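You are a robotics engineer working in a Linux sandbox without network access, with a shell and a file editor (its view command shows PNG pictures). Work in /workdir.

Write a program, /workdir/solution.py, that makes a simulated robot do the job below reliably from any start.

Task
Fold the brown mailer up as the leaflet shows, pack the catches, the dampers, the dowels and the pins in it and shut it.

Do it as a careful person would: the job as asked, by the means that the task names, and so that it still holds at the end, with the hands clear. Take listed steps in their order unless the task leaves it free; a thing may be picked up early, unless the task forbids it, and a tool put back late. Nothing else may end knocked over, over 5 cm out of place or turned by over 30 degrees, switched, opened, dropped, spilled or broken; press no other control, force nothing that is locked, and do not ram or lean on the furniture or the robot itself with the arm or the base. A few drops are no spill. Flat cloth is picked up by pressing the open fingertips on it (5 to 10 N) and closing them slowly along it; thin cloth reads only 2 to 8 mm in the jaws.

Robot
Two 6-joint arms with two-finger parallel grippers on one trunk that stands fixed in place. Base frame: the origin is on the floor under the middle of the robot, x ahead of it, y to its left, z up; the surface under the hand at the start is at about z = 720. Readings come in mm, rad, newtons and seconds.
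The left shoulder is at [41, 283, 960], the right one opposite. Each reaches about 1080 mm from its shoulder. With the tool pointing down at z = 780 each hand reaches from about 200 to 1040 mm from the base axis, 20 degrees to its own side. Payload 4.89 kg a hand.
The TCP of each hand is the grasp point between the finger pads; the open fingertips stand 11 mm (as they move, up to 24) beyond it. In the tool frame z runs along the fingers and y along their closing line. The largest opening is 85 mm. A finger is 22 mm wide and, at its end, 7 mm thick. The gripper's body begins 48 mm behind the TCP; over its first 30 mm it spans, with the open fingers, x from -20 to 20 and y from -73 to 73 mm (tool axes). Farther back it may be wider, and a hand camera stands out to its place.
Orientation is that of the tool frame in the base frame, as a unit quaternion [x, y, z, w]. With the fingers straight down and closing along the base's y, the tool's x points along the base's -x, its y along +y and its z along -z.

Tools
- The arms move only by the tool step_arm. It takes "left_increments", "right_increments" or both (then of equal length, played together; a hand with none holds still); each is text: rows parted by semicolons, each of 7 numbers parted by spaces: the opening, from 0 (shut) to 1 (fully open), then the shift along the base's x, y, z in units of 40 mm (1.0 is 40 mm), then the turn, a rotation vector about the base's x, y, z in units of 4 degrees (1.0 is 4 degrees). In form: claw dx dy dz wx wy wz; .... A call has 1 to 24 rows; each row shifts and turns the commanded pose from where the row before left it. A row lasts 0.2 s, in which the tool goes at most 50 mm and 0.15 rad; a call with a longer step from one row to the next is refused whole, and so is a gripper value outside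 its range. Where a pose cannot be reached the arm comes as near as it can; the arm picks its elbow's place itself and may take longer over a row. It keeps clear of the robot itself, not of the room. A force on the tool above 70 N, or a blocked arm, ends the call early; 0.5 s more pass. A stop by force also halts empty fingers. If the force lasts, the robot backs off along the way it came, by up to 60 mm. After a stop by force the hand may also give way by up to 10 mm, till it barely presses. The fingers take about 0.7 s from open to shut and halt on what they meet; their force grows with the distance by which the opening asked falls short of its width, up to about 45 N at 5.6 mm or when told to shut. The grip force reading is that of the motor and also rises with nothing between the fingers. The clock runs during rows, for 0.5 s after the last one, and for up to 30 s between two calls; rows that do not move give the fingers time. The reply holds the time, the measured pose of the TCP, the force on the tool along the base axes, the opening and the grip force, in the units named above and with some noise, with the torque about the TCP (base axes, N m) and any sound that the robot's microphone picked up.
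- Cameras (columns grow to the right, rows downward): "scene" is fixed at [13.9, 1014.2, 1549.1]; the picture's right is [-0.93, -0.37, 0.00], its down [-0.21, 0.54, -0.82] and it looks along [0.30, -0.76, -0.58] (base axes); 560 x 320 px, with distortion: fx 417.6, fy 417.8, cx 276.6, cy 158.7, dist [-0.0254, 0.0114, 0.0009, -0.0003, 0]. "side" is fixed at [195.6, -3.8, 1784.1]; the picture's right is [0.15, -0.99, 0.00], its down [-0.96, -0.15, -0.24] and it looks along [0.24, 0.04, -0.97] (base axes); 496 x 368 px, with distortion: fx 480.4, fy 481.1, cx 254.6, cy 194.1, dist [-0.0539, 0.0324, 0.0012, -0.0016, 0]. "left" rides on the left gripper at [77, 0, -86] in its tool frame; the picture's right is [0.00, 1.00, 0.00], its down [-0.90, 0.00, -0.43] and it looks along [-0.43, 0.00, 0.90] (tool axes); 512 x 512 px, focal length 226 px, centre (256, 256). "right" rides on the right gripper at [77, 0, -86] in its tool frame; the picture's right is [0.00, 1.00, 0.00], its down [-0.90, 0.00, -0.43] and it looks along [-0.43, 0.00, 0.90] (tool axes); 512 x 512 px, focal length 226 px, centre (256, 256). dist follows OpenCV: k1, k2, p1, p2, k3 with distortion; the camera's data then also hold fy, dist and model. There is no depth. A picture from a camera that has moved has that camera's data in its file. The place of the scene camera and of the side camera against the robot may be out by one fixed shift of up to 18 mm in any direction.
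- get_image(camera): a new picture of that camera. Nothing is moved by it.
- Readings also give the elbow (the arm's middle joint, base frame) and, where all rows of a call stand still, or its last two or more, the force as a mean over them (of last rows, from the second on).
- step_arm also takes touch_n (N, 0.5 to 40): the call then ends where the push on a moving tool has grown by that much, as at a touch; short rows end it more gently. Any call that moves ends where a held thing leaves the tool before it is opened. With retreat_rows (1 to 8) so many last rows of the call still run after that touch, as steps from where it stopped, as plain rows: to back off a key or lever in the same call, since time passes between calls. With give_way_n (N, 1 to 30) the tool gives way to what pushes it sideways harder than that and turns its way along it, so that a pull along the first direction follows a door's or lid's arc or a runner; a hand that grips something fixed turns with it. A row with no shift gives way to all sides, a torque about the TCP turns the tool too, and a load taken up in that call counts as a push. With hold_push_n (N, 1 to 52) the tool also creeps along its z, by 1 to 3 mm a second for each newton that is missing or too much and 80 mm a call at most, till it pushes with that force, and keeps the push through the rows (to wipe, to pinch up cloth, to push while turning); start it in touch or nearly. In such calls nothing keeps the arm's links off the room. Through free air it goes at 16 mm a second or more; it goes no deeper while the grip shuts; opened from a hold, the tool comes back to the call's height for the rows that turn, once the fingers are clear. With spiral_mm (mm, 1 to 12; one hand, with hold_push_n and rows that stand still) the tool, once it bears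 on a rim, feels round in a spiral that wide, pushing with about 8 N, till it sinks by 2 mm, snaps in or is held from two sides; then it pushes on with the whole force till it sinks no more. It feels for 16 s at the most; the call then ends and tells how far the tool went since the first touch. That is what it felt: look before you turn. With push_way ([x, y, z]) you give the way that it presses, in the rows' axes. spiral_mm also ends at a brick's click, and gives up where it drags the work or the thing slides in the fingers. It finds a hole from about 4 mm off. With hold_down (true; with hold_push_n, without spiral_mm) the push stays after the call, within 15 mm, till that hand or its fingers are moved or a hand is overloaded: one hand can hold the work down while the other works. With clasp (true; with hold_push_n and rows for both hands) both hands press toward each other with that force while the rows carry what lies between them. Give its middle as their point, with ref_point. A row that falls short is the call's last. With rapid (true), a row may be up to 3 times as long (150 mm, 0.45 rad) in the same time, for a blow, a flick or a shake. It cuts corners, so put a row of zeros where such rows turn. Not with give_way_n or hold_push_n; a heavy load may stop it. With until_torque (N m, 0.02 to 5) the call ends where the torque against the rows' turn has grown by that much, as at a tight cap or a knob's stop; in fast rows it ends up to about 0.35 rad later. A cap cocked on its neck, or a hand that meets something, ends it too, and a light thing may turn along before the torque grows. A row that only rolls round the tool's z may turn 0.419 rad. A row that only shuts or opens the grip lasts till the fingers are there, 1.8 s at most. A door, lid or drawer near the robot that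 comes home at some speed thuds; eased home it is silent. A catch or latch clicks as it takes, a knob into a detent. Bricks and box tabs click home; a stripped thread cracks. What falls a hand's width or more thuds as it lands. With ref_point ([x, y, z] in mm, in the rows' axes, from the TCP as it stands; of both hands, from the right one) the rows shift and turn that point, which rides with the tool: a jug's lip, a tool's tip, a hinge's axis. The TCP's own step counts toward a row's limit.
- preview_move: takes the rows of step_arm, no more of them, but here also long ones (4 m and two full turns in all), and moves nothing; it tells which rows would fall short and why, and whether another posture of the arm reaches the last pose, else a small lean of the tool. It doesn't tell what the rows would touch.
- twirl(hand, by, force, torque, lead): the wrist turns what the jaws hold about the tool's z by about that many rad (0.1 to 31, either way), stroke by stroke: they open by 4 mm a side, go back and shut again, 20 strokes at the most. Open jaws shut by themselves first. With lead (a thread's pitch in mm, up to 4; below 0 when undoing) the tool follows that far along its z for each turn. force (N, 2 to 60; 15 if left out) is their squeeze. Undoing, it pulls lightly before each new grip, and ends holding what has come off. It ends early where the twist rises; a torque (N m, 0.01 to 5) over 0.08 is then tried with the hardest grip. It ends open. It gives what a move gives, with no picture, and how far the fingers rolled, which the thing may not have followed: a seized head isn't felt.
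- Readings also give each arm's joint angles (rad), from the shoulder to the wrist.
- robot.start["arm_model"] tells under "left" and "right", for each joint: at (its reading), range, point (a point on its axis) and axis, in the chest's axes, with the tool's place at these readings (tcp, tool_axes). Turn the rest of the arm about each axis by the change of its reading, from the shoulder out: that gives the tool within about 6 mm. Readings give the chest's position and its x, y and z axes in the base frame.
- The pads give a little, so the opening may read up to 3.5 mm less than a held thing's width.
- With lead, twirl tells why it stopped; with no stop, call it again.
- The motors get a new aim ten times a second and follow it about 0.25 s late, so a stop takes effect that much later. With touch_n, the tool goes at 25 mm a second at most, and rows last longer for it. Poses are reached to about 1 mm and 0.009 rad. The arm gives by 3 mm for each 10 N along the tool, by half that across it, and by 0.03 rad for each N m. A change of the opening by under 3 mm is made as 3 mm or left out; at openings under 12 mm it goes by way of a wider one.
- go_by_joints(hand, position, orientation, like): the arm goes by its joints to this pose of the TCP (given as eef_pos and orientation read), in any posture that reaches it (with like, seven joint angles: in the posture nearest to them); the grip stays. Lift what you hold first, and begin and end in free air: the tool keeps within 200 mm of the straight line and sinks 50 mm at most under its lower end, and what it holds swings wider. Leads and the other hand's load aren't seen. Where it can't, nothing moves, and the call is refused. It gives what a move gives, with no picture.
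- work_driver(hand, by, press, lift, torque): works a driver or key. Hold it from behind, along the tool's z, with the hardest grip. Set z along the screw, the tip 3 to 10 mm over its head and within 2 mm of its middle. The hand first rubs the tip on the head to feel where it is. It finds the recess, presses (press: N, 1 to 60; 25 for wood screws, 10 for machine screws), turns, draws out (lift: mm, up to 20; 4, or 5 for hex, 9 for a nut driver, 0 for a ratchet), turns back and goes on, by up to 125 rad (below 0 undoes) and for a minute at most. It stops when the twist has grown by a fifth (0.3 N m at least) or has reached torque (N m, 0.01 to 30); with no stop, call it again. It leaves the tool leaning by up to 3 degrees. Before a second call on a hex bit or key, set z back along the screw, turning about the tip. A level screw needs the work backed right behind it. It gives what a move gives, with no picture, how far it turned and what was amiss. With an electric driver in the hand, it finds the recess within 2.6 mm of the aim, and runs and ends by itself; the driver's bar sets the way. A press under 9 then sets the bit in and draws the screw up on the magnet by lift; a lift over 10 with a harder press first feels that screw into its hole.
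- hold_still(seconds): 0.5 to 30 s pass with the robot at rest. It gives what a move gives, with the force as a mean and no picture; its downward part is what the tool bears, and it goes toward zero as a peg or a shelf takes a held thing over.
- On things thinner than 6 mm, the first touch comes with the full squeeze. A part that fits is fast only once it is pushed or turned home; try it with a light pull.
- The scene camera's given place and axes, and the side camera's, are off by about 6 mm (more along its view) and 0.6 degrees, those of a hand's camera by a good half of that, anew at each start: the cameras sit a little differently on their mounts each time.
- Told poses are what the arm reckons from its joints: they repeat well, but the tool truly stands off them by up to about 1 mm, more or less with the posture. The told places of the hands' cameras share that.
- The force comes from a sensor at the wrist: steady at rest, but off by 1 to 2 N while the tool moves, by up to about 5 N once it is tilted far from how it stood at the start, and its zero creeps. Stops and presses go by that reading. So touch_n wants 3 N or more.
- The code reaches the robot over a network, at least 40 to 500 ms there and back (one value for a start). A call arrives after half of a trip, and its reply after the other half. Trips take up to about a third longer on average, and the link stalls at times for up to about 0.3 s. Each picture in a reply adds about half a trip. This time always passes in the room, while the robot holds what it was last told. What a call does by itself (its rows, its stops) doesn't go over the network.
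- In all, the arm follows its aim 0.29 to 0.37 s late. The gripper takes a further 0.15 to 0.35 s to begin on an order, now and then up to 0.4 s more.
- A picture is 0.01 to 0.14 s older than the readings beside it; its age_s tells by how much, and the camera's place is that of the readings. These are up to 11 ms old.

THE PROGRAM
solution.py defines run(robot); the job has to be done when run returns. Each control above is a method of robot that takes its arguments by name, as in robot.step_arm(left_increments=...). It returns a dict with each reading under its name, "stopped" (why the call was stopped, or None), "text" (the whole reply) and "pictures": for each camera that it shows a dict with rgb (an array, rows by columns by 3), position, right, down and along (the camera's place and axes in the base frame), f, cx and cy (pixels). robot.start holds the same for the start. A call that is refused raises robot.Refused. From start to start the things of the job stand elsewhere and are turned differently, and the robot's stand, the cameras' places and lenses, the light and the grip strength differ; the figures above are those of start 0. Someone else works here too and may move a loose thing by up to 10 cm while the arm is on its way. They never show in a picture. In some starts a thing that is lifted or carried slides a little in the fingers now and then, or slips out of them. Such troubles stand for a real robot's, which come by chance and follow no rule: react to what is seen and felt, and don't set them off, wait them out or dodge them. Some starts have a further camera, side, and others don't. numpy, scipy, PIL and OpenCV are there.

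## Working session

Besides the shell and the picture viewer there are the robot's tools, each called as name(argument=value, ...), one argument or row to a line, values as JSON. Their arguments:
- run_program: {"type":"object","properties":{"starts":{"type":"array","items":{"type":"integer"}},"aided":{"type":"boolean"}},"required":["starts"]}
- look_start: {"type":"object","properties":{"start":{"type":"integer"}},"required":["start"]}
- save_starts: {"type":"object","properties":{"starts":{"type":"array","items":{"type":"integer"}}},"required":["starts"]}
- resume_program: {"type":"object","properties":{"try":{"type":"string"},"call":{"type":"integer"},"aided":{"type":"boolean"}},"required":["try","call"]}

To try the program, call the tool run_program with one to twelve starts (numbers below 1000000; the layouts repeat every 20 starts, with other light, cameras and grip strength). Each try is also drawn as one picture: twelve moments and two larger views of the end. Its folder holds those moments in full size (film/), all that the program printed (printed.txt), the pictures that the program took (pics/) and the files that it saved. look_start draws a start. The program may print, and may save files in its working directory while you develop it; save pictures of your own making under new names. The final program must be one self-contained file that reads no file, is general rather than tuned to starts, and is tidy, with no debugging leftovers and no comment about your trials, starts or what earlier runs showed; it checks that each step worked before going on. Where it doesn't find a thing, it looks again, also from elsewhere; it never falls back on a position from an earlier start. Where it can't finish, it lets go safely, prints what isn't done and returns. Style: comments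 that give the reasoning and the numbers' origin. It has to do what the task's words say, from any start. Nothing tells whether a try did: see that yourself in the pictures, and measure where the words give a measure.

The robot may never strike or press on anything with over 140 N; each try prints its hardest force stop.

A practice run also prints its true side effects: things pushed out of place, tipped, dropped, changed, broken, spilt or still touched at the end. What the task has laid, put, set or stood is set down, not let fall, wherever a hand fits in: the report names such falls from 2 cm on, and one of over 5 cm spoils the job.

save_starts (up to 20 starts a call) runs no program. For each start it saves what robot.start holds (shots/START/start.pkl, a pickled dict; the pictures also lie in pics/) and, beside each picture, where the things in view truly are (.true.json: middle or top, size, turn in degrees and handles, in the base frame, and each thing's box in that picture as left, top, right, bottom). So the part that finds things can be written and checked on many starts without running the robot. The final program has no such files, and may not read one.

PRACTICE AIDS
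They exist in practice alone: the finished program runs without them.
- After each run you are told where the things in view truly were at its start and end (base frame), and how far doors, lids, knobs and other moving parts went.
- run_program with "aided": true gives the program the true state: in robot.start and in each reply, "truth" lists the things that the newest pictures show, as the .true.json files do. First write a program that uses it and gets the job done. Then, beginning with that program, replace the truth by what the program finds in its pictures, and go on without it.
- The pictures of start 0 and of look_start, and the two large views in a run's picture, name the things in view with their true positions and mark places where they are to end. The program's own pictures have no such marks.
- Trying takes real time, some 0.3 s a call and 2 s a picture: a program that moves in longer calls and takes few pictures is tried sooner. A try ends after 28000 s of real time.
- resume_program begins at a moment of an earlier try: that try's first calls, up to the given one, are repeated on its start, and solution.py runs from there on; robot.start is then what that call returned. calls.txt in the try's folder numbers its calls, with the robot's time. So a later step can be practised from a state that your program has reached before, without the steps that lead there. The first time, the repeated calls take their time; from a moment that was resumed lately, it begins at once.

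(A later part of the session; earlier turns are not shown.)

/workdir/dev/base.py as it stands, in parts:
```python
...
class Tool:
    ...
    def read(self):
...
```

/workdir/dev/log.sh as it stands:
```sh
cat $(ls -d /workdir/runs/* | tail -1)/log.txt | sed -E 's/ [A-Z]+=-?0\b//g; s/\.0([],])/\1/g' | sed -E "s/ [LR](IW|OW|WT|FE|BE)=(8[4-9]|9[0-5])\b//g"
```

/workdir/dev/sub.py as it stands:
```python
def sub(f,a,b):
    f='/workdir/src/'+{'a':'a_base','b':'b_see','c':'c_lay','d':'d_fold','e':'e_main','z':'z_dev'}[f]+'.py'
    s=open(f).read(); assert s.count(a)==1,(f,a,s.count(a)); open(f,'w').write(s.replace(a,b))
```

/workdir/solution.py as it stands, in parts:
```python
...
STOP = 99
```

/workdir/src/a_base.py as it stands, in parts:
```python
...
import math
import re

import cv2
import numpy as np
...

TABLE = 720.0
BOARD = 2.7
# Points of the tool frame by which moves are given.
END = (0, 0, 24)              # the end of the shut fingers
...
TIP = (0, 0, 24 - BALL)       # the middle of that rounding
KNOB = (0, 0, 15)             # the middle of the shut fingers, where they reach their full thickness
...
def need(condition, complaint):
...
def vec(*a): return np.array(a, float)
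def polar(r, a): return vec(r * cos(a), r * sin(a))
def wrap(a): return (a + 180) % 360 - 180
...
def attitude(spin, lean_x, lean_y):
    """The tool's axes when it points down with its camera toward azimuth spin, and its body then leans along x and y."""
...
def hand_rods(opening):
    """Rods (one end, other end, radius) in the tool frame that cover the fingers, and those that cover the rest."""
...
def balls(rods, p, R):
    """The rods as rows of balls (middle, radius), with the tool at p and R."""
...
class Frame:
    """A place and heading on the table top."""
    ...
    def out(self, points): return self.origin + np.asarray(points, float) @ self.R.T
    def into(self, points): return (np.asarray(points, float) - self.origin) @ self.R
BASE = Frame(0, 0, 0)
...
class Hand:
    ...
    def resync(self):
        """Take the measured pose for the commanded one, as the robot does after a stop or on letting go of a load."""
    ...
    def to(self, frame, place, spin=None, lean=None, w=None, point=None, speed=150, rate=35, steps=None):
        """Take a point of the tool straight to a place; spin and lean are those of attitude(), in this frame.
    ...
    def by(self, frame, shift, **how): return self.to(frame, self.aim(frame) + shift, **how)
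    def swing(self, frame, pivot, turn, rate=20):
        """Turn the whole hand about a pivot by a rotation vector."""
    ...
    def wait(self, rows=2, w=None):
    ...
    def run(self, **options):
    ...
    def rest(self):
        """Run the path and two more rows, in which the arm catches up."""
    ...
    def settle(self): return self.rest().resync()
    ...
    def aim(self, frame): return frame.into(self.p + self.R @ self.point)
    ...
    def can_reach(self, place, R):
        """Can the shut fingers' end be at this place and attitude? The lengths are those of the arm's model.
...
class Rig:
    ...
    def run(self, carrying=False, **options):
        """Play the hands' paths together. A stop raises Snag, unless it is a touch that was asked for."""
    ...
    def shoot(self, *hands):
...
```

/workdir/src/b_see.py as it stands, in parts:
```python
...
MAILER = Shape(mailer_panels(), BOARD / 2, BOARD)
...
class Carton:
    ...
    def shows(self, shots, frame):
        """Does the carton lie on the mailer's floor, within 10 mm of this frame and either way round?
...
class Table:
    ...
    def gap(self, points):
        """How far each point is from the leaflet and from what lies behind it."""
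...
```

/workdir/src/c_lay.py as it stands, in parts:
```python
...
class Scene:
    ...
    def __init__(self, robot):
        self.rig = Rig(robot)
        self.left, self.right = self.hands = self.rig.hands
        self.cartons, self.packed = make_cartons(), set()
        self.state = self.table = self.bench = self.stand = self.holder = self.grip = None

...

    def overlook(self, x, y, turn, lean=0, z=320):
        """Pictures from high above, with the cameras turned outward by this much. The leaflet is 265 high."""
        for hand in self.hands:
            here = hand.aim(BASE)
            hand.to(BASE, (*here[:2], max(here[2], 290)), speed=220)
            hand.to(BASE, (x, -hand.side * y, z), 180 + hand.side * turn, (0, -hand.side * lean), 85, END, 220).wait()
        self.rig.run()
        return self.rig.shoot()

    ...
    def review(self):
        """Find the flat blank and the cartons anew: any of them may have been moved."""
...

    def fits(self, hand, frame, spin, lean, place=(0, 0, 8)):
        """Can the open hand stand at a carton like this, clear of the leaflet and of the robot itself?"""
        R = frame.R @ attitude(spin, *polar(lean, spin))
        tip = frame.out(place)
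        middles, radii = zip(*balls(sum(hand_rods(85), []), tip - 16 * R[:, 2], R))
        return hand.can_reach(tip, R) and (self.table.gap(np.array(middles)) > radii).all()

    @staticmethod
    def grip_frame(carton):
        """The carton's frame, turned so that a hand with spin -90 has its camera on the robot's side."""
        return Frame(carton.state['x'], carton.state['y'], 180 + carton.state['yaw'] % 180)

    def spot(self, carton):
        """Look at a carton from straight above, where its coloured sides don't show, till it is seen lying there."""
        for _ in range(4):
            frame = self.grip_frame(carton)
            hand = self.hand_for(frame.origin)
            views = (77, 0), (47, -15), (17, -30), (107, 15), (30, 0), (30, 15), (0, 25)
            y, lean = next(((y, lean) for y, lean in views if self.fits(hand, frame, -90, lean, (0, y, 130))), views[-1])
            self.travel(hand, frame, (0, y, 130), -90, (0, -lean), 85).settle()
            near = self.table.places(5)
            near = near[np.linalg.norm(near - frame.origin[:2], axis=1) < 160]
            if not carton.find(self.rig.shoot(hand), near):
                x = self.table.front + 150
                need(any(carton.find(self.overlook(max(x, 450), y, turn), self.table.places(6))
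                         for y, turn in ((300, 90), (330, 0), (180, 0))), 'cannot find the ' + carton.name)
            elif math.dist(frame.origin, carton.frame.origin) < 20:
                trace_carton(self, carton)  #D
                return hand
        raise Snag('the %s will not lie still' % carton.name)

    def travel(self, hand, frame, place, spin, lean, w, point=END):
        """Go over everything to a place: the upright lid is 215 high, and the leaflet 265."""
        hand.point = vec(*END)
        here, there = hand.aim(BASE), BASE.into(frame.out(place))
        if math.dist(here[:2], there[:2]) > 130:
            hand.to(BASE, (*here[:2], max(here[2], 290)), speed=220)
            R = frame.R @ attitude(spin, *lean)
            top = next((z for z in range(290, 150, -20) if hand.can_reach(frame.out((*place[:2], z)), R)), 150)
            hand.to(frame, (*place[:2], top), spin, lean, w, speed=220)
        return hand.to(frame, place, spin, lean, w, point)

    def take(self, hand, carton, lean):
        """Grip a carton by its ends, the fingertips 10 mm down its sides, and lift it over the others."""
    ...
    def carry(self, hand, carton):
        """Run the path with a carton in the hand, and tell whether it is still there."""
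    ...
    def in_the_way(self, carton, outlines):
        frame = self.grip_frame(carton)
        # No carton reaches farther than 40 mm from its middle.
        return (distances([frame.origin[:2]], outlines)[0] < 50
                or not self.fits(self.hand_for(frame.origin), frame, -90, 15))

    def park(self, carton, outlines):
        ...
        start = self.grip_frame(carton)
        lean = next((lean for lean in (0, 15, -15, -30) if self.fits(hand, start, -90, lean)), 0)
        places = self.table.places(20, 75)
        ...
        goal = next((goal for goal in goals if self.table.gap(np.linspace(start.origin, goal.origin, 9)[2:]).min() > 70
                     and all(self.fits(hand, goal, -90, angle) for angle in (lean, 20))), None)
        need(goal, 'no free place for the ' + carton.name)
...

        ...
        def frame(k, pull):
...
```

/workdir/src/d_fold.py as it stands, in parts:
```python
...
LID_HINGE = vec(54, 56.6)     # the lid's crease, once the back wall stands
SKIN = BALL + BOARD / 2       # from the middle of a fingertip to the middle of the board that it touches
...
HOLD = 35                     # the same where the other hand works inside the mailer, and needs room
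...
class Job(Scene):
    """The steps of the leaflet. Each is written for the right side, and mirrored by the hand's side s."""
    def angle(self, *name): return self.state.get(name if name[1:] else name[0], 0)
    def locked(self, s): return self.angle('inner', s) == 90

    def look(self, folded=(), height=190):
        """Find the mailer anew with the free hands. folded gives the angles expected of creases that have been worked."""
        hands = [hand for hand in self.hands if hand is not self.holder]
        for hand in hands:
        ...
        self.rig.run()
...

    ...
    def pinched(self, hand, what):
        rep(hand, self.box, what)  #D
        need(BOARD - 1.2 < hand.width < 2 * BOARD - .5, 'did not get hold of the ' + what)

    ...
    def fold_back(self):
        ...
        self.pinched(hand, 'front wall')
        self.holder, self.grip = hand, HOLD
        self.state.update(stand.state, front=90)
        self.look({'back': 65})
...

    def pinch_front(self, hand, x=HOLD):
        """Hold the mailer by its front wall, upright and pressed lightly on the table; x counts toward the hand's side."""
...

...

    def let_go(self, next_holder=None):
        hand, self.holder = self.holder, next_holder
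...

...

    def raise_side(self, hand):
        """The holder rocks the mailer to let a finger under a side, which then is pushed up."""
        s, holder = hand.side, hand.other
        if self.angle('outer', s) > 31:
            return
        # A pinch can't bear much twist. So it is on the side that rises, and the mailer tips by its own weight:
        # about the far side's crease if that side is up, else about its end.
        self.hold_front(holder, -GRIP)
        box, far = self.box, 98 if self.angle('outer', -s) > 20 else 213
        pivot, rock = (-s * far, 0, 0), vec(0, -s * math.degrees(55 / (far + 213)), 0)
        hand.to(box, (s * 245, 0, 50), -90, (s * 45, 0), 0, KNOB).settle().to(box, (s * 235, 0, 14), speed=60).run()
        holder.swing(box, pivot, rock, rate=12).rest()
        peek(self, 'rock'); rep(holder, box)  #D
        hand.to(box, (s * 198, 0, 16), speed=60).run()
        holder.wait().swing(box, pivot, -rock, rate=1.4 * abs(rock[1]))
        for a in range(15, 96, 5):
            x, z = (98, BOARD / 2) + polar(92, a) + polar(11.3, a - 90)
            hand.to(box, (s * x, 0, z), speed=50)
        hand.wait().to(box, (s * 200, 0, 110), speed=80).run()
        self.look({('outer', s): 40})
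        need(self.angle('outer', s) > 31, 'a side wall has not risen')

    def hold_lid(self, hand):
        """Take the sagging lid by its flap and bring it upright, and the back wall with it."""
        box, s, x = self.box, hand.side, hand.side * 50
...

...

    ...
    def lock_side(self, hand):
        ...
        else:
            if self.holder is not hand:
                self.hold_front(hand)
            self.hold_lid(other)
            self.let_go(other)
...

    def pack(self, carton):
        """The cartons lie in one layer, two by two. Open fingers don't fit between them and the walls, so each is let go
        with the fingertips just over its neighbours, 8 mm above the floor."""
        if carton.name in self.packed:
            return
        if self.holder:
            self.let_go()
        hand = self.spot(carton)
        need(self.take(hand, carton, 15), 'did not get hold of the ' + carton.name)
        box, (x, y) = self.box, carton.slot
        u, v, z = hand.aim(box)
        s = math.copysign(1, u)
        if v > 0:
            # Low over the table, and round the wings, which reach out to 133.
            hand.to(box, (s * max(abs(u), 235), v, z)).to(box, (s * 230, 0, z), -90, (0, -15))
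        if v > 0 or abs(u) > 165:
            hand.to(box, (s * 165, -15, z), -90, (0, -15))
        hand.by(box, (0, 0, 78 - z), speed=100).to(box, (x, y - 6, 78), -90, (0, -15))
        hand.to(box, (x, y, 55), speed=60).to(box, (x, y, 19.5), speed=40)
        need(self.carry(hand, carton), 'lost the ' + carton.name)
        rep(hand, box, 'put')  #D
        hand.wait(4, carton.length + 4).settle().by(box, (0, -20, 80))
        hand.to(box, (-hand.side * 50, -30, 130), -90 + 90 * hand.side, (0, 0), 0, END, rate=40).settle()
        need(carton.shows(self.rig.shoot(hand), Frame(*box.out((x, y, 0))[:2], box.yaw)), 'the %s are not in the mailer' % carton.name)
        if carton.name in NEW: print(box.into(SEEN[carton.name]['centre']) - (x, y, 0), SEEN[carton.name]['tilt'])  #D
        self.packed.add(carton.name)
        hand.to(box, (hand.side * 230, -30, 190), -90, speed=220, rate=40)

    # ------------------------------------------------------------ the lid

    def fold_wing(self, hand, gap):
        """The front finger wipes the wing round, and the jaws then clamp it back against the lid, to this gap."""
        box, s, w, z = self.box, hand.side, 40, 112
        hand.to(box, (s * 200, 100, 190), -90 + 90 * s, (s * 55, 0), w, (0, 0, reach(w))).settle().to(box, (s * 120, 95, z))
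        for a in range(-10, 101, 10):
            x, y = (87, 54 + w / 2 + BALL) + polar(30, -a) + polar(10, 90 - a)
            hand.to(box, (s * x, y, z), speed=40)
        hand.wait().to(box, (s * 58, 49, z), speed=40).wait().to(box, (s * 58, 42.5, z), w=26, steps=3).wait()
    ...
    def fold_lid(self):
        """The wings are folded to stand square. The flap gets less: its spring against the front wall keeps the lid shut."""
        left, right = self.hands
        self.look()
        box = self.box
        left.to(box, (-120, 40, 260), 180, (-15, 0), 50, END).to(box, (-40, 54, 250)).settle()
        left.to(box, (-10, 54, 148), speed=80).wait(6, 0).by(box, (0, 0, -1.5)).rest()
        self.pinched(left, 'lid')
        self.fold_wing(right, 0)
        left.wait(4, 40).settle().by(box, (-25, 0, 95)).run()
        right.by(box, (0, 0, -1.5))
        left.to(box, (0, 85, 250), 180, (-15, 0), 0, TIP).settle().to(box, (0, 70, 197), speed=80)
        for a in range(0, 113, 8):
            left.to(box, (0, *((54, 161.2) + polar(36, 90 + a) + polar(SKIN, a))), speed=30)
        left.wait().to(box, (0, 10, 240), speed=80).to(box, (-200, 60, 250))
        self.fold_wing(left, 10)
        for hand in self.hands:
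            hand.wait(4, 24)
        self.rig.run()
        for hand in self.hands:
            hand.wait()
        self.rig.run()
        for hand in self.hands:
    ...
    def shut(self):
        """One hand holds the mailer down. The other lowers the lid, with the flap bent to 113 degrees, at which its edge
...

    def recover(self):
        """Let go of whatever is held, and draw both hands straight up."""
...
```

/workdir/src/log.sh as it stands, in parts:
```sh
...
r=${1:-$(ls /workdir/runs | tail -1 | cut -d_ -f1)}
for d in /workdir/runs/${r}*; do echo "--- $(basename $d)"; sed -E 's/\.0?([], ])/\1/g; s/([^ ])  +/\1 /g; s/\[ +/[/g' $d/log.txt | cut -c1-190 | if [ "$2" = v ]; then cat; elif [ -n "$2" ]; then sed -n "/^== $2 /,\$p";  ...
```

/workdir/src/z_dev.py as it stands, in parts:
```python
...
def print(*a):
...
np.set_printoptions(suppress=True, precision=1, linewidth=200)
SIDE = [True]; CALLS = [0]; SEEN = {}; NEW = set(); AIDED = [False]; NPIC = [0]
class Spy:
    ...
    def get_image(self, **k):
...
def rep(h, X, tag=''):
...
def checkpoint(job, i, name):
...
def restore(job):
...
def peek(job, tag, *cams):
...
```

View /tmp/v.png

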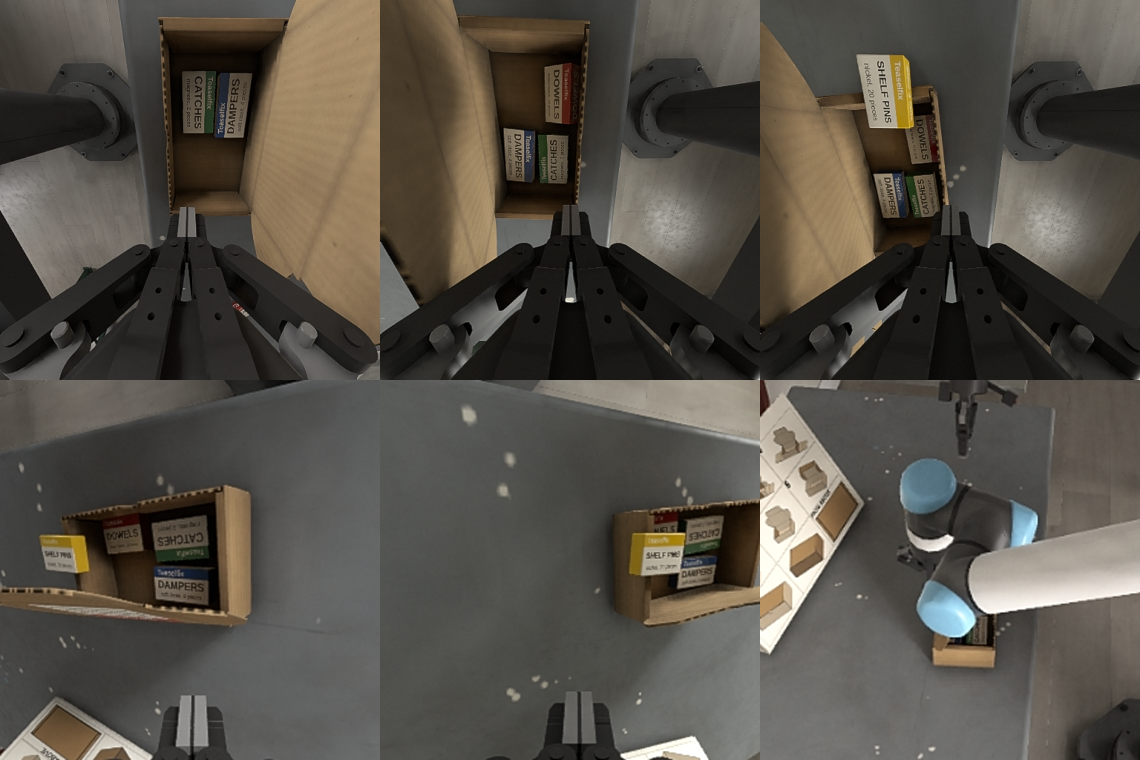

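```bash
cd /workdir
python3 - <<'E'
exec(open('/workdir/dev/sub.py').read())
s=open('/workdir/src/d_fold.py').read()
def cut(s,a,b,new):
    i=s.index(a); j=s.index(b,i); return s[:i]+new+s[j:]
s=cut(s,"    def pinch_front(","    def let_go(",'''    def pinch_front(self, hand):
        """Hold the mailer by its front wall, upright and pressed lightly on the table."""
        box, s = self.box, hand.side
        hand.to(box, (s * HOLD, -62, 95), -90 + 90 * s, (s * 15, 0), 44, END).settle()
        hand.to(box, (s * HOLD, -59, 22), speed=60).to(box, (s * HOLD, -54, 22), w=0, steps=5).wait()
        hand.by(box, (0, 0, -.7)).rest()
        self.pinched(hand, 'front wall')
        self.holder, self.state['front'] = hand, 90

    def hold_front(self, hand):
        """Make this hand the holder, and bring the mailer back to its stand if it has wandered."""
        if self.holder is hand:
            return
        if self.holder:
            self.let_go()
        self.pinch_front(hand)
        s, stand = hand.side, self.stand
        if math.dist(self.box.origin, stand.origin) > 15 or abs(wrap(self.box.yaw - stand.yaw)) > 4:
            hand.to(stand, (s * HOLD, -54, 21.5), -90 + 90 * s, (s * 15, 0), speed=50, rate=15).rest()
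            self.state.update(stand.state)
            self.look()

''')
s=cut(s,"    def raise_side(","    def hold_lid(",'''    def raise_side(self, hand):
        """The holder lifts the front edge, while the back edge stays down. That lets a finger under a side, to push it up."""
        s, holder = hand.side, hand.other
        if self.angle('outer', s) > 31:
            return
        self.hold_front(holder)
        box, y = self.box, -34
        hand.to(box, (s * 245, y, 50), -90, (s * 45, 0), 0, KNOB).settle().to(box, (s * 235, y, 13), speed=60).run()
        # 42 mm leave 30 under the side, for a finger that is 22 high. The wall tilts along, to spare its crease,
        # and the mailer comes forward, to keep the sinking lid off the leaflet.
        crease, lift, tilt = vec(0, -54, 0), vec(0, -8, 42), vec(-10, 0, 0)
        holder.by(box, lift, speed=50).swing(box, crease + lift, tilt).rest()
        peek(self, 'rock'); rep(holder, box)  #D
        hand.to(box, (s * 198, y, 15), speed=60).run()
        holder.swing(box, crease + lift, -tilt).by(box, -lift, speed=50)
        hand.wait(3)
        for a in range(15, 96, 5):
            x, z = (98, BOARD / 2) + polar(92, a) + polar(11.3, a - 90)
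            hand.to(box, (s * x, y, z), speed=50)
        hand.wait().to(box, (s * 200, y, 110), speed=80).run()
        self.look({('outer', s): 40})
        need(self.angle('outer', s) > 31, 'a side wall has not risen')

''')
s=cut(s,"    def pack(","    # ------------------------------------------------------------ the lid",'''    def pack(self, carton):
        """The cartons lie in one layer, two by two. Open fingers don't fit between them and the walls, so each is let go
        with the fingertips just over its neighbours, 8 mm above the floor."""
        if carton.name in self.packed:
            return
        if self.holder:
            self.let_go()
        hand = self.spot(carton)
        s = math.copysign(1, self.box.into(carton.frame.origin)[0])
        if not all(self.clears_mailer(self.hand_balls(self.grip_frame(carton), 15, (0, 0, z))) for z in (8, 60)):
            # It has come to lie by the mailer, which then makes room.
            self.rise(hand).run()
            self.stand = Frame(*self.box.out((-s * 80, 0, 0))[:2], -90)
            self.hold_front(hand.other)
            self.let_go()
            hand = self.spot(carton)
        self.look(hands=[hand.other])
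        need(self.take(hand, carton, 15), 'did not get hold of the ' + carton.name)
        box, (x, y) = self.box, carton.slot
        u, v, z = hand.aim(box)
        if v > 0:
            # Low over the table, and round the wings, which reach out to 133.
            hand.to(box, (s * max(abs(u), 235), v, z)).to(box, (s * 230, 0, z), -90, (0, -15))
        if v > 0 or abs(u) > 165:
            hand.to(box, (s * 165, -15, z), -90, (0, -15))
        hand.by(box, (0, 0, 78 - z), speed=100).to(box, (x, y - 6, 78), -90, (0, -15)).to(box, (x, y, 50), speed=60)
        need(self.carry(hand, carton), 'lost the ' + carton.name)
        hand.to(box, (x, y, 19.5), speed=20).wait().run(touch_n=6)
        rep(hand, box, 'put')  #D
        hand.wait(4, carton.length + 4).settle().by(box, (0, -20, 80))
        hand.to(box, (-hand.side * 50, -30, 130), -90 + 90 * hand.side, (0, 0), 0, END, rate=40).settle()
        need(carton.shows(self.rig.shoot(hand), Frame(*box.out((x, y, 0))[:2], box.yaw)), 'the %s are not in the mailer' % carton.name)
        if carton.name in NEW: print(box.into(SEEN[carton.name]['centre']) - (x, y, 0), SEEN[carton.name]['tilt'])  #D
        self.packed.add(carton.name)
        hand.to(box, (hand.side * 230, -30, 190), -90, speed=220, rate=40)

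''')
s=cut(s,"        left, right = self.hands\n        self.look()","        self.fold_wing(left, 10)",'''        left, right = self.hands
        self.look({'lid': self.angle('lid')})
        box = self.box
        # The flap is folded second, so if it is bent the right wing is too, and then needs no hold on the lid.
        straight = self.angle('flap') < 20
        if straight:
            up = polar(1, self.angle('back') + self.angle('lid'))
            left.to(box, (-120, 40, 260), 180, (-15, 0), 50, END).to(box, (-40, *(LID_HINGE + 195 * up))).settle()
            left.to(box, (-10, *(LID_HINGE + 130 * up)), speed=80).to(box, (-10, 54, 148), speed=60)
            left.wait(6, 0).by(box, (0, 0, -1.5)).rest()
            self.pinched(left, 'lid')
        self.fold_wing(right, 0)
        if straight:
            left.wait(4, 40).settle().by(box, (-25, 0, 95)).run()
        right.by(box, (0, 0, -1.5))
        left.to(box, (0, 85, 250), 180, (-15, 0), 0, TIP).settle().to(box, (0, 70, 197), speed=80)
        for a in range(0, 113, 8):
            left.to(box, (0, *((54, 161.2) + polar(36, 90 + a) + polar(SKIN, a))), speed=30)
        left.wait().to(box, (0, 10, 240), speed=80).to(box, (-200, 60, 250))
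''')
open('/workdir/src/d_fold.py','w').write(s)
sub('d',"""        self.holder, self.grip = hand, HOLD
""","""        self.holder = hand
""")
sub('d',"""            if self.holder is not hand:
                self.hold_front(hand)
            self.hold_lid(other)""","""            self.hold_front(hand)
            self.hold_lid(other)""")
sub('c',"self.stand = self.holder = self.grip = None","self.stand = self.holder = None")
sub('d',"def look(self, folded=(), height=190):","def look(self, folded=(), height=190, hands=None):")
sub('d',"hands = [hand for hand in self.hands if hand is not self.holder]","hands = hands or [hand for hand in self.hands if hand is not self.holder]")
sub('d',"""        rep(hand, self.box, what)  #D
""","""        if hand.width > 1.5 * BOARD:
            hand.wait(4).run()                                # the fingers may have begun late
        rep(hand, self.box, what)  #D
""")
s=open('/workdir/src/c_lay.py').read()
s=cut(s,"    def fits(","    @staticmethod\n    def grip_frame",'''    @staticmethod
    def hand_balls(frame, lean, place):
        """Middles and radii that cover the open hand at a carton, leaning toward its camera."""
        R = frame.R @ attitude(-90, 0, -lean)
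        return [np.array(part) for part in zip(*balls(sum(hand_rods(85), []), frame.out(place) - 16 * R[:, 2], R))]

    def clears_mailer(self, hand_balls):
        """The standing mailer counts as two blocks: the tray, and the lid with its wings and some room behind."""
        middles, radii = hand_balls
        points = self.box.into(middles)
        return self.state.get('back', 0) < 50 or all(
            (np.linalg.norm(points - np.clip(points, low, high), axis=1) > radii).all()
            for low, high in (((-102, -58, 0), (102, 58, 60)), ((-137, 48, 55), (137, 90, 220))))

    def fits(self, hand, frame, lean, place=(0, 0, 8)):
        """Can the open hand stand at a carton like this, clear of the leaflet, the mailer and the robot itself?"""
        middles, radii = hand_balls = self.hand_balls(frame, lean, place)
        return (hand.can_reach(frame.out(place), frame.R @ attitude(-90, 0, -lean))
                and (self.table.gap(middles) > radii).all() and self.clears_mailer(hand_balls))

''')
s=s.replace("frame, -90, lean, (0, y, 130))","frame, lean, (0, y, z))").replace("frame, -90, 15))","frame, 15))").replace("start, -90, lean))","start, lean))").replace("goal, -90, angle)","goal, angle)")
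open('/workdir/src/c_lay.py','w').write(s)
sub('c',"""            views = (77, 0), (47, -15), (17, -30), (107, 15), (30, 0), (30, 15), (0, 25)
            y, lean = next(((y, lean) for y, lean in views if self.fits(hand, frame, lean, (0, y, z))), views[-1])
            self.travel(hand, frame, (0, y, 130), -90, (0, -lean), 85).settle()
""","""            # The camera stands 77 mm beside the tool's axis and 110 mm back, so a lean of 15 degrees moves it by 30.
            views = [(y, z, lean) for z in (130, 250)
                     for y, lean in ((77, 0), (47, -15), (17, -30), (107, 15), (30, 0), (30, 15), (0, 25), (-30, 15))]
            y, z, lean = next(((y, z, lean) for y, z, lean in views if self.fits(hand, frame, lean, (0, y, z))), views[-1])
            self.travel(hand, frame, (0, y, z), -90, (0, -lean), 85).settle()
""")
sub('c',"""        for hand in self.hands:
            here = hand.aim(BASE)
            hand.to(BASE, (*here[:2], max(here[2], 290)), speed=220)
            hand.to(BASE, (x,""","""        for hand in self.hands:
            self.rise(hand).to(BASE, (x,""")
sub('c',"""    def overlook(self""",'''    @staticmethod
    def rise(hand, speed=220):
        """Go straight up, over everything: the upright lid is 215 high, and the leaflet 265."""
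        hand.point = vec(*END)
        return hand.by(BASE, (0, 0, max(0, 290 - hand.aim(BASE)[2])), speed=speed)

    def overlook(self''')
sub('c',"turned outward by this much. The leaflet is 265 high.","turned outward by this much.")
sub('c',"""        \"\"\"Go over everything to a place: the upright lid is 215 high, and the leaflet 265.\"\"\"
""","""        \"\"\"Go to a place; over everything, unless it is near.\"\"\"
""")
sub('c',"""            hand.to(BASE, (*here[:2], max(here[2], 290)), speed=220)
            R =""","""            self.rise(hand)
            R =""")
E
grep -n "fits(" src/*.py; python3 src/mk.py from 062_start36 5
```

```text
src/c_lay.py:106:    def fits(self, hand, frame, lean, place=(0, 0, 8)):
src/c_lay.py:125:            y, z, lean = next(((y, z, lean) for y, z, lean in views if self.fits(hand, frame, lean, (0, y, z))), views[-1])
src/c_lay.py:193:                or not self.fits(self.hand_for(frame.origin), frame, 15))
src/c_lay.py:199:        lean = next((lean for lean in (0, 15, -15, -30) if self.fits(hand, start, lean)), 0)
src/c_lay.py:207:                     and all(self.fits(hand, goal, angle) for angle in (lean, 20))), None)
resume 062_start36 call 104
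```

resume_program(
  try="062_start36",
  call=104,
  aided=true,
)

```text
start 36: the program ran to its end; ended at 810 s after 207 calls; force stops 0; side effects: none; picture: runs/063_start36/film.png
truly, at the start (base frame, mm): brown mailer middle [559.0, 10.0, 721.0], turned -37.0 degrees; catches middle [546.0, 341.0, 729.0], turned -102.0 degrees; brown mailer inside top [561.0, 14.0, 723.0], turned -37.0 degrees; dampers middle [450.0, 293.0, 729.0], turned 59.0 degrees; dowels middle [597.0, -386.0, 729.0], turned 50.0 degrees; pins middle [458.0, -285.0, 729.0], turned 98.0 degrees; brown mailer left lid wing middle [571.0, 204.0, 721.0], turned to 0.0 degrees (shut 90.0, open 0.0); brown mailer lid middle [656.0, 139.0, 721.0], turned to -0.0 degrees (shut 90.0, open 0.0); brown mailer tuck flap middle [702.0, 200.0, 721.0], turned to -0.0 degrees (shut 90.0, open 0.0); brown mailer right front ear middle [605.0, -125.0, 721.0], turned to -0.0 degrees (shut 90.0, open 0.0); brown mailer left back ear middle [512.0, 146.0, 721.0], turned to 0.0 degrees (shut 90.0, open 0.0); brown mailer back wall middle [608.0, 76.0, 721.0], turned to -0.0 degrees (shut 90.0, open 0.0); brown mailer right wall top middle [684.0, -84.0, 721.0], turned to 0.0 degrees (shut 90.0, open 0.0); brown mailer right inner wall middle [708.0, -102.0, 721.0], turned to 0.0 degrees (shut 90.0, open 0.0); brown mailer right outer wall middle [659.0, -65.0, 721.0], turned to -0.0 degrees (shut 90.0, open 0.0); brown mailer right lid wing middle [742.0, 76.0, 721.0], turned to 0.0 degrees (shut 90.0, open 0.0)
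truly, at the end (base frame, mm): brown mailer middle [500.0, 5.0, 721.0], turned -89.0 degrees; brown mailer right wall top middle [501.0, -90.0, 777.0], turned to 87.2 degrees (shut 90.0, open 0.0); brown mailer left wall top middle [498.0, 101.0, 777.0], turned to 89.3 degrees (shut 90.0, open 0.0); brown mailer right outer wall middle [501.0, -93.0, 749.0], turned to 89.5 degrees (shut 90.0, open 0.0); brown mailer left outer wall middle [498.0, 104.0, 749.0], turned to 89.5 degrees (shut 90.0, open 0.0); brown mailer right inner wall middle [501.0, -86.0, 750.0], turned to 92.0 degrees (shut 90.0, open 0.0); brown mailer left inner wall middle [498.0, 97.0, 750.0], turned to 89.9 degrees (shut 90.0, open 0.0); brown mailer right lid wing middle [501.0, -77.0, 756.0], turned to 103.3 degrees (shut 90.0, open 0.0); brown mailer left lid wing middle [498.0, 91.0, 755.0], turned to 94.0 degrees (shut 90.0, open 0.0); brown mailer back wall middle [553.0, 6.0, 749.0], turned to 91.2 degrees (shut 90.0, open 0.0); brown mailer lid middle [500.0, 5.0, 775.0], turned to 90.2 degrees (shut 90.0, open 0.0); brown mailer tuck flap middle [448.0, 5.0, 750.0], turned to 89.3 degrees (shut 90.0, open 0.0); brown mailer front wall middle [445.0, 5.0, 749.0], turned to 89.2 degrees (shut 90.0, open 0.0); mailer leaflet middle [932.0, -46.0, 853.0], turned -102.0 degrees
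truly, parts that move: brown mailer left lid wing turns from 90 (shut) to 0 (open) degrees: 0 at the start, 0 to 170.7 on the way, 94 at the end; brown mailer lid turns from 90 (shut) to 0 (open) degrees: -0 at the start, -1.6 to 90.2 on the way, 90.2 at the end; brown mailer tuck flap turns from 90 (shut) to 0 (open) degrees: -0 at the start, -2.7 to 112.1 on the way, 89.3 at the end; brown mailer right front ear turns from 90 (shut) to 0 (open) degrees: -0 at the start, -0 to 166.1 on the way, 89.5 at the end; brown mailer left back ear turns from 90 (shut) to 0 (open) degrees: 0 at the start, 0 to 164.7 on the way, 89.5 at the end; brown mailer back wall turns from 90 (shut) to 0 (open) degrees: -0 at the start, -0 to 135.2 on the way, 91.2 at the end; brown mailer right wall top turns from 90 (shut) to 0 (open) degrees: 0 at the start, 0 to 98.8 on the way, 87.2 at the end; brown mailer right inner wall turns from 90 (shut) to 0 (open) degrees: 0 at the start, 0 to 110 on the way, 92 at the end
```

```bash
cd /workdir; sh src/log.sh 063 v | grep -v "left the tool" | cut -c1-150 | grep -vE "^grip|^sag|click"
```

```text
--- 063_start36
== 5 raising the right side at call 105
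#110 rock 22 [0.3 -10.1 -0.2] BW58 FW78 LBE86 LFE86 RFE87
  l [1.3 0.3 0.1] F [0 -1 2] 2.8
#115 look [487.9 1.4 -89.6] ag 0.97 [0.1 -1.8 -0 ] Ba58 Lfe86 Lbe86 Rfe89 Rbe90 Ro44 | FW90 ROW41
== 6 raising the left side at call 115
#120 look [493.3 1.3 -90.5] ag 0.96 [-0.3 -0.7 -0.5] Fr66 | RBE85 RIW4 RWT5
  r front wall [-0.4 -0.6 2.1] F [0 -1 5] 2.8
#127 rock 22 [0.2 -12.4 0.6] FW78
  r [-0.8 0 0.1] F [0 -1 0] 2.8
#132 look [492 1 -90.2] ag 0.92 [0.1 -1 -0.2] Lo40 | FW90
== 7 locking the right side at call 132
  l lid [-0.2 0.8 3.8] F [-3 -0 7] 2.8
#141 look [492.9 0.6 -90.2] ag 0.98 [-0.6 -0.1 -0.2] Fr66 Ba90 | BW89 LWT5
#149 deeper [0.1 1 0.4] FW86 RBE90 RFE90 RIW25 ROW90 RWT99
  r [-0.2 -0.1 1.9] F [2 -2 6] 61.3
  r clamp [-0.2 -0.1 0.9] F [2 -2 4] 9.2
#154 clamp [-0.4 6 -0.2] FW82 RIW110 RWT70
  l front wall [0 1.3 0.9] F [2 1 -0] 3.9
  r top [-0.5 -0 8 ] F [-1 -3 19] 0.0
#163 look [492.1 1.3 -90.3] ag 0.94 [0 -0.9 0.1] | FW90 LOW40 RIW92
== 8 locking the left side at call 163
#168 look [492.6 0.9 -90.6] ag 0.95 [0.7 -0.6 -0.4] | RWT87
  r front wall [1.1 -0.1 0 ] F [0 -1 -0] 2.8
  l deeper [0.1 1.7 1.1] F [-0 -1 3] 35.6
  l clamp [-0.2 1.7 0.9] F [-2 1 3] 9.2
#178 clamp [0.1 -0.7 0.2] LBE90 LFE90 LIW109 LOW90 LWT71
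  l top [0.7 -0.4 7.4] F [1 -3 18] 0.0
#184 look [490.5 1.1 -90.7] ag 0.88 [0.1 -1.6 -0.5] | LIW90
== 9 packing the catches at call 184
#189 look [491.5 1.1 -90.5] ag 0.94 [0.2 -0.7 -0.4] | LWT89
#191 catches [598.3 335.9 -90.1] q 0.95 0.94 [-0.1 0.7 9 0.1 0 ]
#193 look [491.8 1.1 -90.6] ag 0.92 [0.1 -0.3 -0.4] 
  l put [0.1 -0.5 -0.1] F [-1 -0 -1] 66.1
shows catches 0.53 [0 0]
[0.3 -0.2 12 ] 0
== 10 packing the dampers at call 202
#205 dampers [478.5 416 89.8] q 0.88 0.94 [0 0.5 9 0.2 0 ]
#207 look [491.8 1.1 -90.7] ag 0.93 [0.2 -0.2 -0.4] 
  l put [0.6 -0.1 0.2] F [-0 -0 -1] 70.0
shows dampers 0.47 [0 -4]
[0.8 -1.2 12 ] 0
== 11 packing the dowels at call 216
#218 dowels [596.8 -384.8 50.4] q 0.93 0.61 [-0.8 -1 9 -0.4 0 ]
#220 look [491.7 1.3 -90.3] ag 0.95 [0 -0.3 0.1] 
SNAG packing the dowels: lost the dowels.
#230 snag [0.3 0.3 0.3] 
#237 look [491.7 1.1 -90.5] ag 0.94 [0.1 -0.5 -0.4] 
#245 dowels [482.3 -186.5 89.8] q 0.92 0.93 [-1.5 -0.7 9 0.2 0 ]
#247 look [491.2 1 -90.4] ag 0.95 [-0 -0.8 -0.4] 
  r put [-0.3 0.5 0.5] F [-0 0 -0] 55.2
shows dowels 1.26 [2 -4]
[0.1 1 12 ] 0
== 12 packing the pins at call 255
#258 pins [477.1 -423 90 ] q 0.93 0.92 [-1 0.1 9 0 0 ]
#260 look [491.6 1 -90.3] ag 0.97 [0.4 -0.4 0.2] 
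  r put [-0.2 -0.2 0 ] F [0 0 -1] 52.1
shows pins 0.83 [-4 -0]
[-0.1 -0.4 12 ] 0
== 13 the wings and the flap at call 269
#272 look [491.5 1.2 -90.5] ag 0.95 [0.1 -0.7 -0.4] 
  l lid [0.5 0.4 1.7] F [1 0 2] 2.8
  r wing [1.1 -1.4 1 ] F [3 -6 -1] 7.6
  l wing [-0.5 0.1 0.3] F [-1 3 -4] 8.7
#290 look [499.2 5.6 -89.4] ag 0.97 [-0.4 -0.3 -0.4] Fl52 Lw99 Rw105 | LLW94 RLW104 TF56
== 14 shutting the lid at call 290
  r press [-1 2 5.6] F [0 -1 17] 0.0
#300 bent [0.1 0.8 -0 ] BW91 L36 TF112
  l [-0.5 -0.5 1.5] F [1 -3 5] 33.9
#303 in [0.1 0.8 -0 ] L66
  l [-0.6 -0.9 1.1] F [-1 -3 1] 34.7
  l shut [-0.8 0.3 0.8] F [0 1 3] 33.3
#308 look [499 5.7 -89.2] ag 0.94 [-0.3 -0.8 -0 ] Li83 Fl82 | L90 TF89
#311 look [499 5.6 -89.1] ag 0.97 [-0.3 -0.7 -0 ] 
The mailer is folded, packed and shut.
```

```bash
cd /workdir; python3 - <<'E'
exec(open('/workdir/dev/sub.py').read())
s=open('/workdir/src/d_fold.py').read()
i=s.index("    def recover(self):")
s=s[:i]+'''    # ------------------------------------------------------------ after a snag

    def release(self):
        """Let go of whatever is held, and draw both hands straight up. A carton is set down first."""
        self.holder = None
        for hand in self.hands:
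            hand.path, hand.point = [], vec(*END)
        for hand in self.hands:
            hand.resync()
            if hand.width > 45 and self.rig.last[hand.name + '_grasp_force'] > 12:
                hand.by(BASE, (0, 0, min(0, 4 - hand.aim(BASE)[2])), speed=20).wait().run(touch_n=6)
            hand.wait(5, min(hand.width + 16, 85) if hand.width > 1 else 0).settle()
            self.rise(hand, 80).run()

    def recover(self):
        """Clear the hands, and see how things stand."""
        self.release()
        if self.angle('back') > 50:
            self.look({'front': 88 if self.locked(1) else 68,
                       **{name: angle for name, angle in self.state.items() if name in MAILER.panels and 20 < angle != 90}})
        elif self.bench:
            self.review()
'''
open('/workdir/src/d_fold.py','w').write(s)
open('/workdir/src/e_main.py','w').write('''

def succeeds(robot, name, *actions):
    try:
        for action in actions:
            action()
    except (Snag, robot.Refused) as snag:
        print('%s: %s' % (name, snag))
        print('SNAG'); JOB[0].rig.shoot(); robot.get_image(camera='scene'); peek(JOB[0], 'snag')  #D
        return False
    except Exception: print(traceback.format_exc()[-700:]); raise  #D
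    return True


def run(robot):
    robot = Spy(robot)  #D
    job = Job(robot)
    left, right = job.hands
    steps = [('finding the things', job.survey),
             ('laying the blank ready', job.lay_out),
             ('raising the back and front walls', job.fold_back),
             ('folding the left ears', partial(job.fold_ears, left)),
             ('folding the right ears', partial(job.fold_ears, right)),
             ('raising the right side', partial(job.raise_side, right)),
             ('raising the left side', partial(job.raise_side, left)),
             ('locking the right side', partial(job.lock_side, right)),
             ('locking the left side', partial(job.lock_side, left)),
             *[('packing the ' + carton.name, partial(job.pack, carton)) for carton in job.cartons],
             ('folding the wings and the flap', job.fold_lid),
             ('shutting the lid', job.shut)]
    first = restore(job); JOB.append(job)  #D
    for k, (name, step) in enumerate(steps):
        if k < first: continue  #D
        checkpoint(job, k, name)  #D
        if k >= STOP: return  #D
        if not (succeeds(robot, name, step) or any(succeeds(robot, name, job.recover, step) for _ in range(RETRIES))):
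            succeeds(robot, 'letting go', job.release)
            print('Not done: ' + ', '.join(name for name, _ in steps[k:]))
            return
    print('The mailer is folded, packed and shut.')
''')
sub('a',"import re\n","import re\nfrom functools import partial\n")
sub('a',"TABLE = 720.0\n","RETRIES = 4                   # how often a step that has failed is begun anew\nTABLE = 720.0\n")
sub('z',"SIDE = [True];","JOB = []; SIDE = [True];")
E
sed -i 's/rock (9|1\[01\]) .\*FW8\[3-9\]/rock 2[123] |^SNAG$/' src/log.sh; python3 src/mk.py
```

```text
(no output)
```

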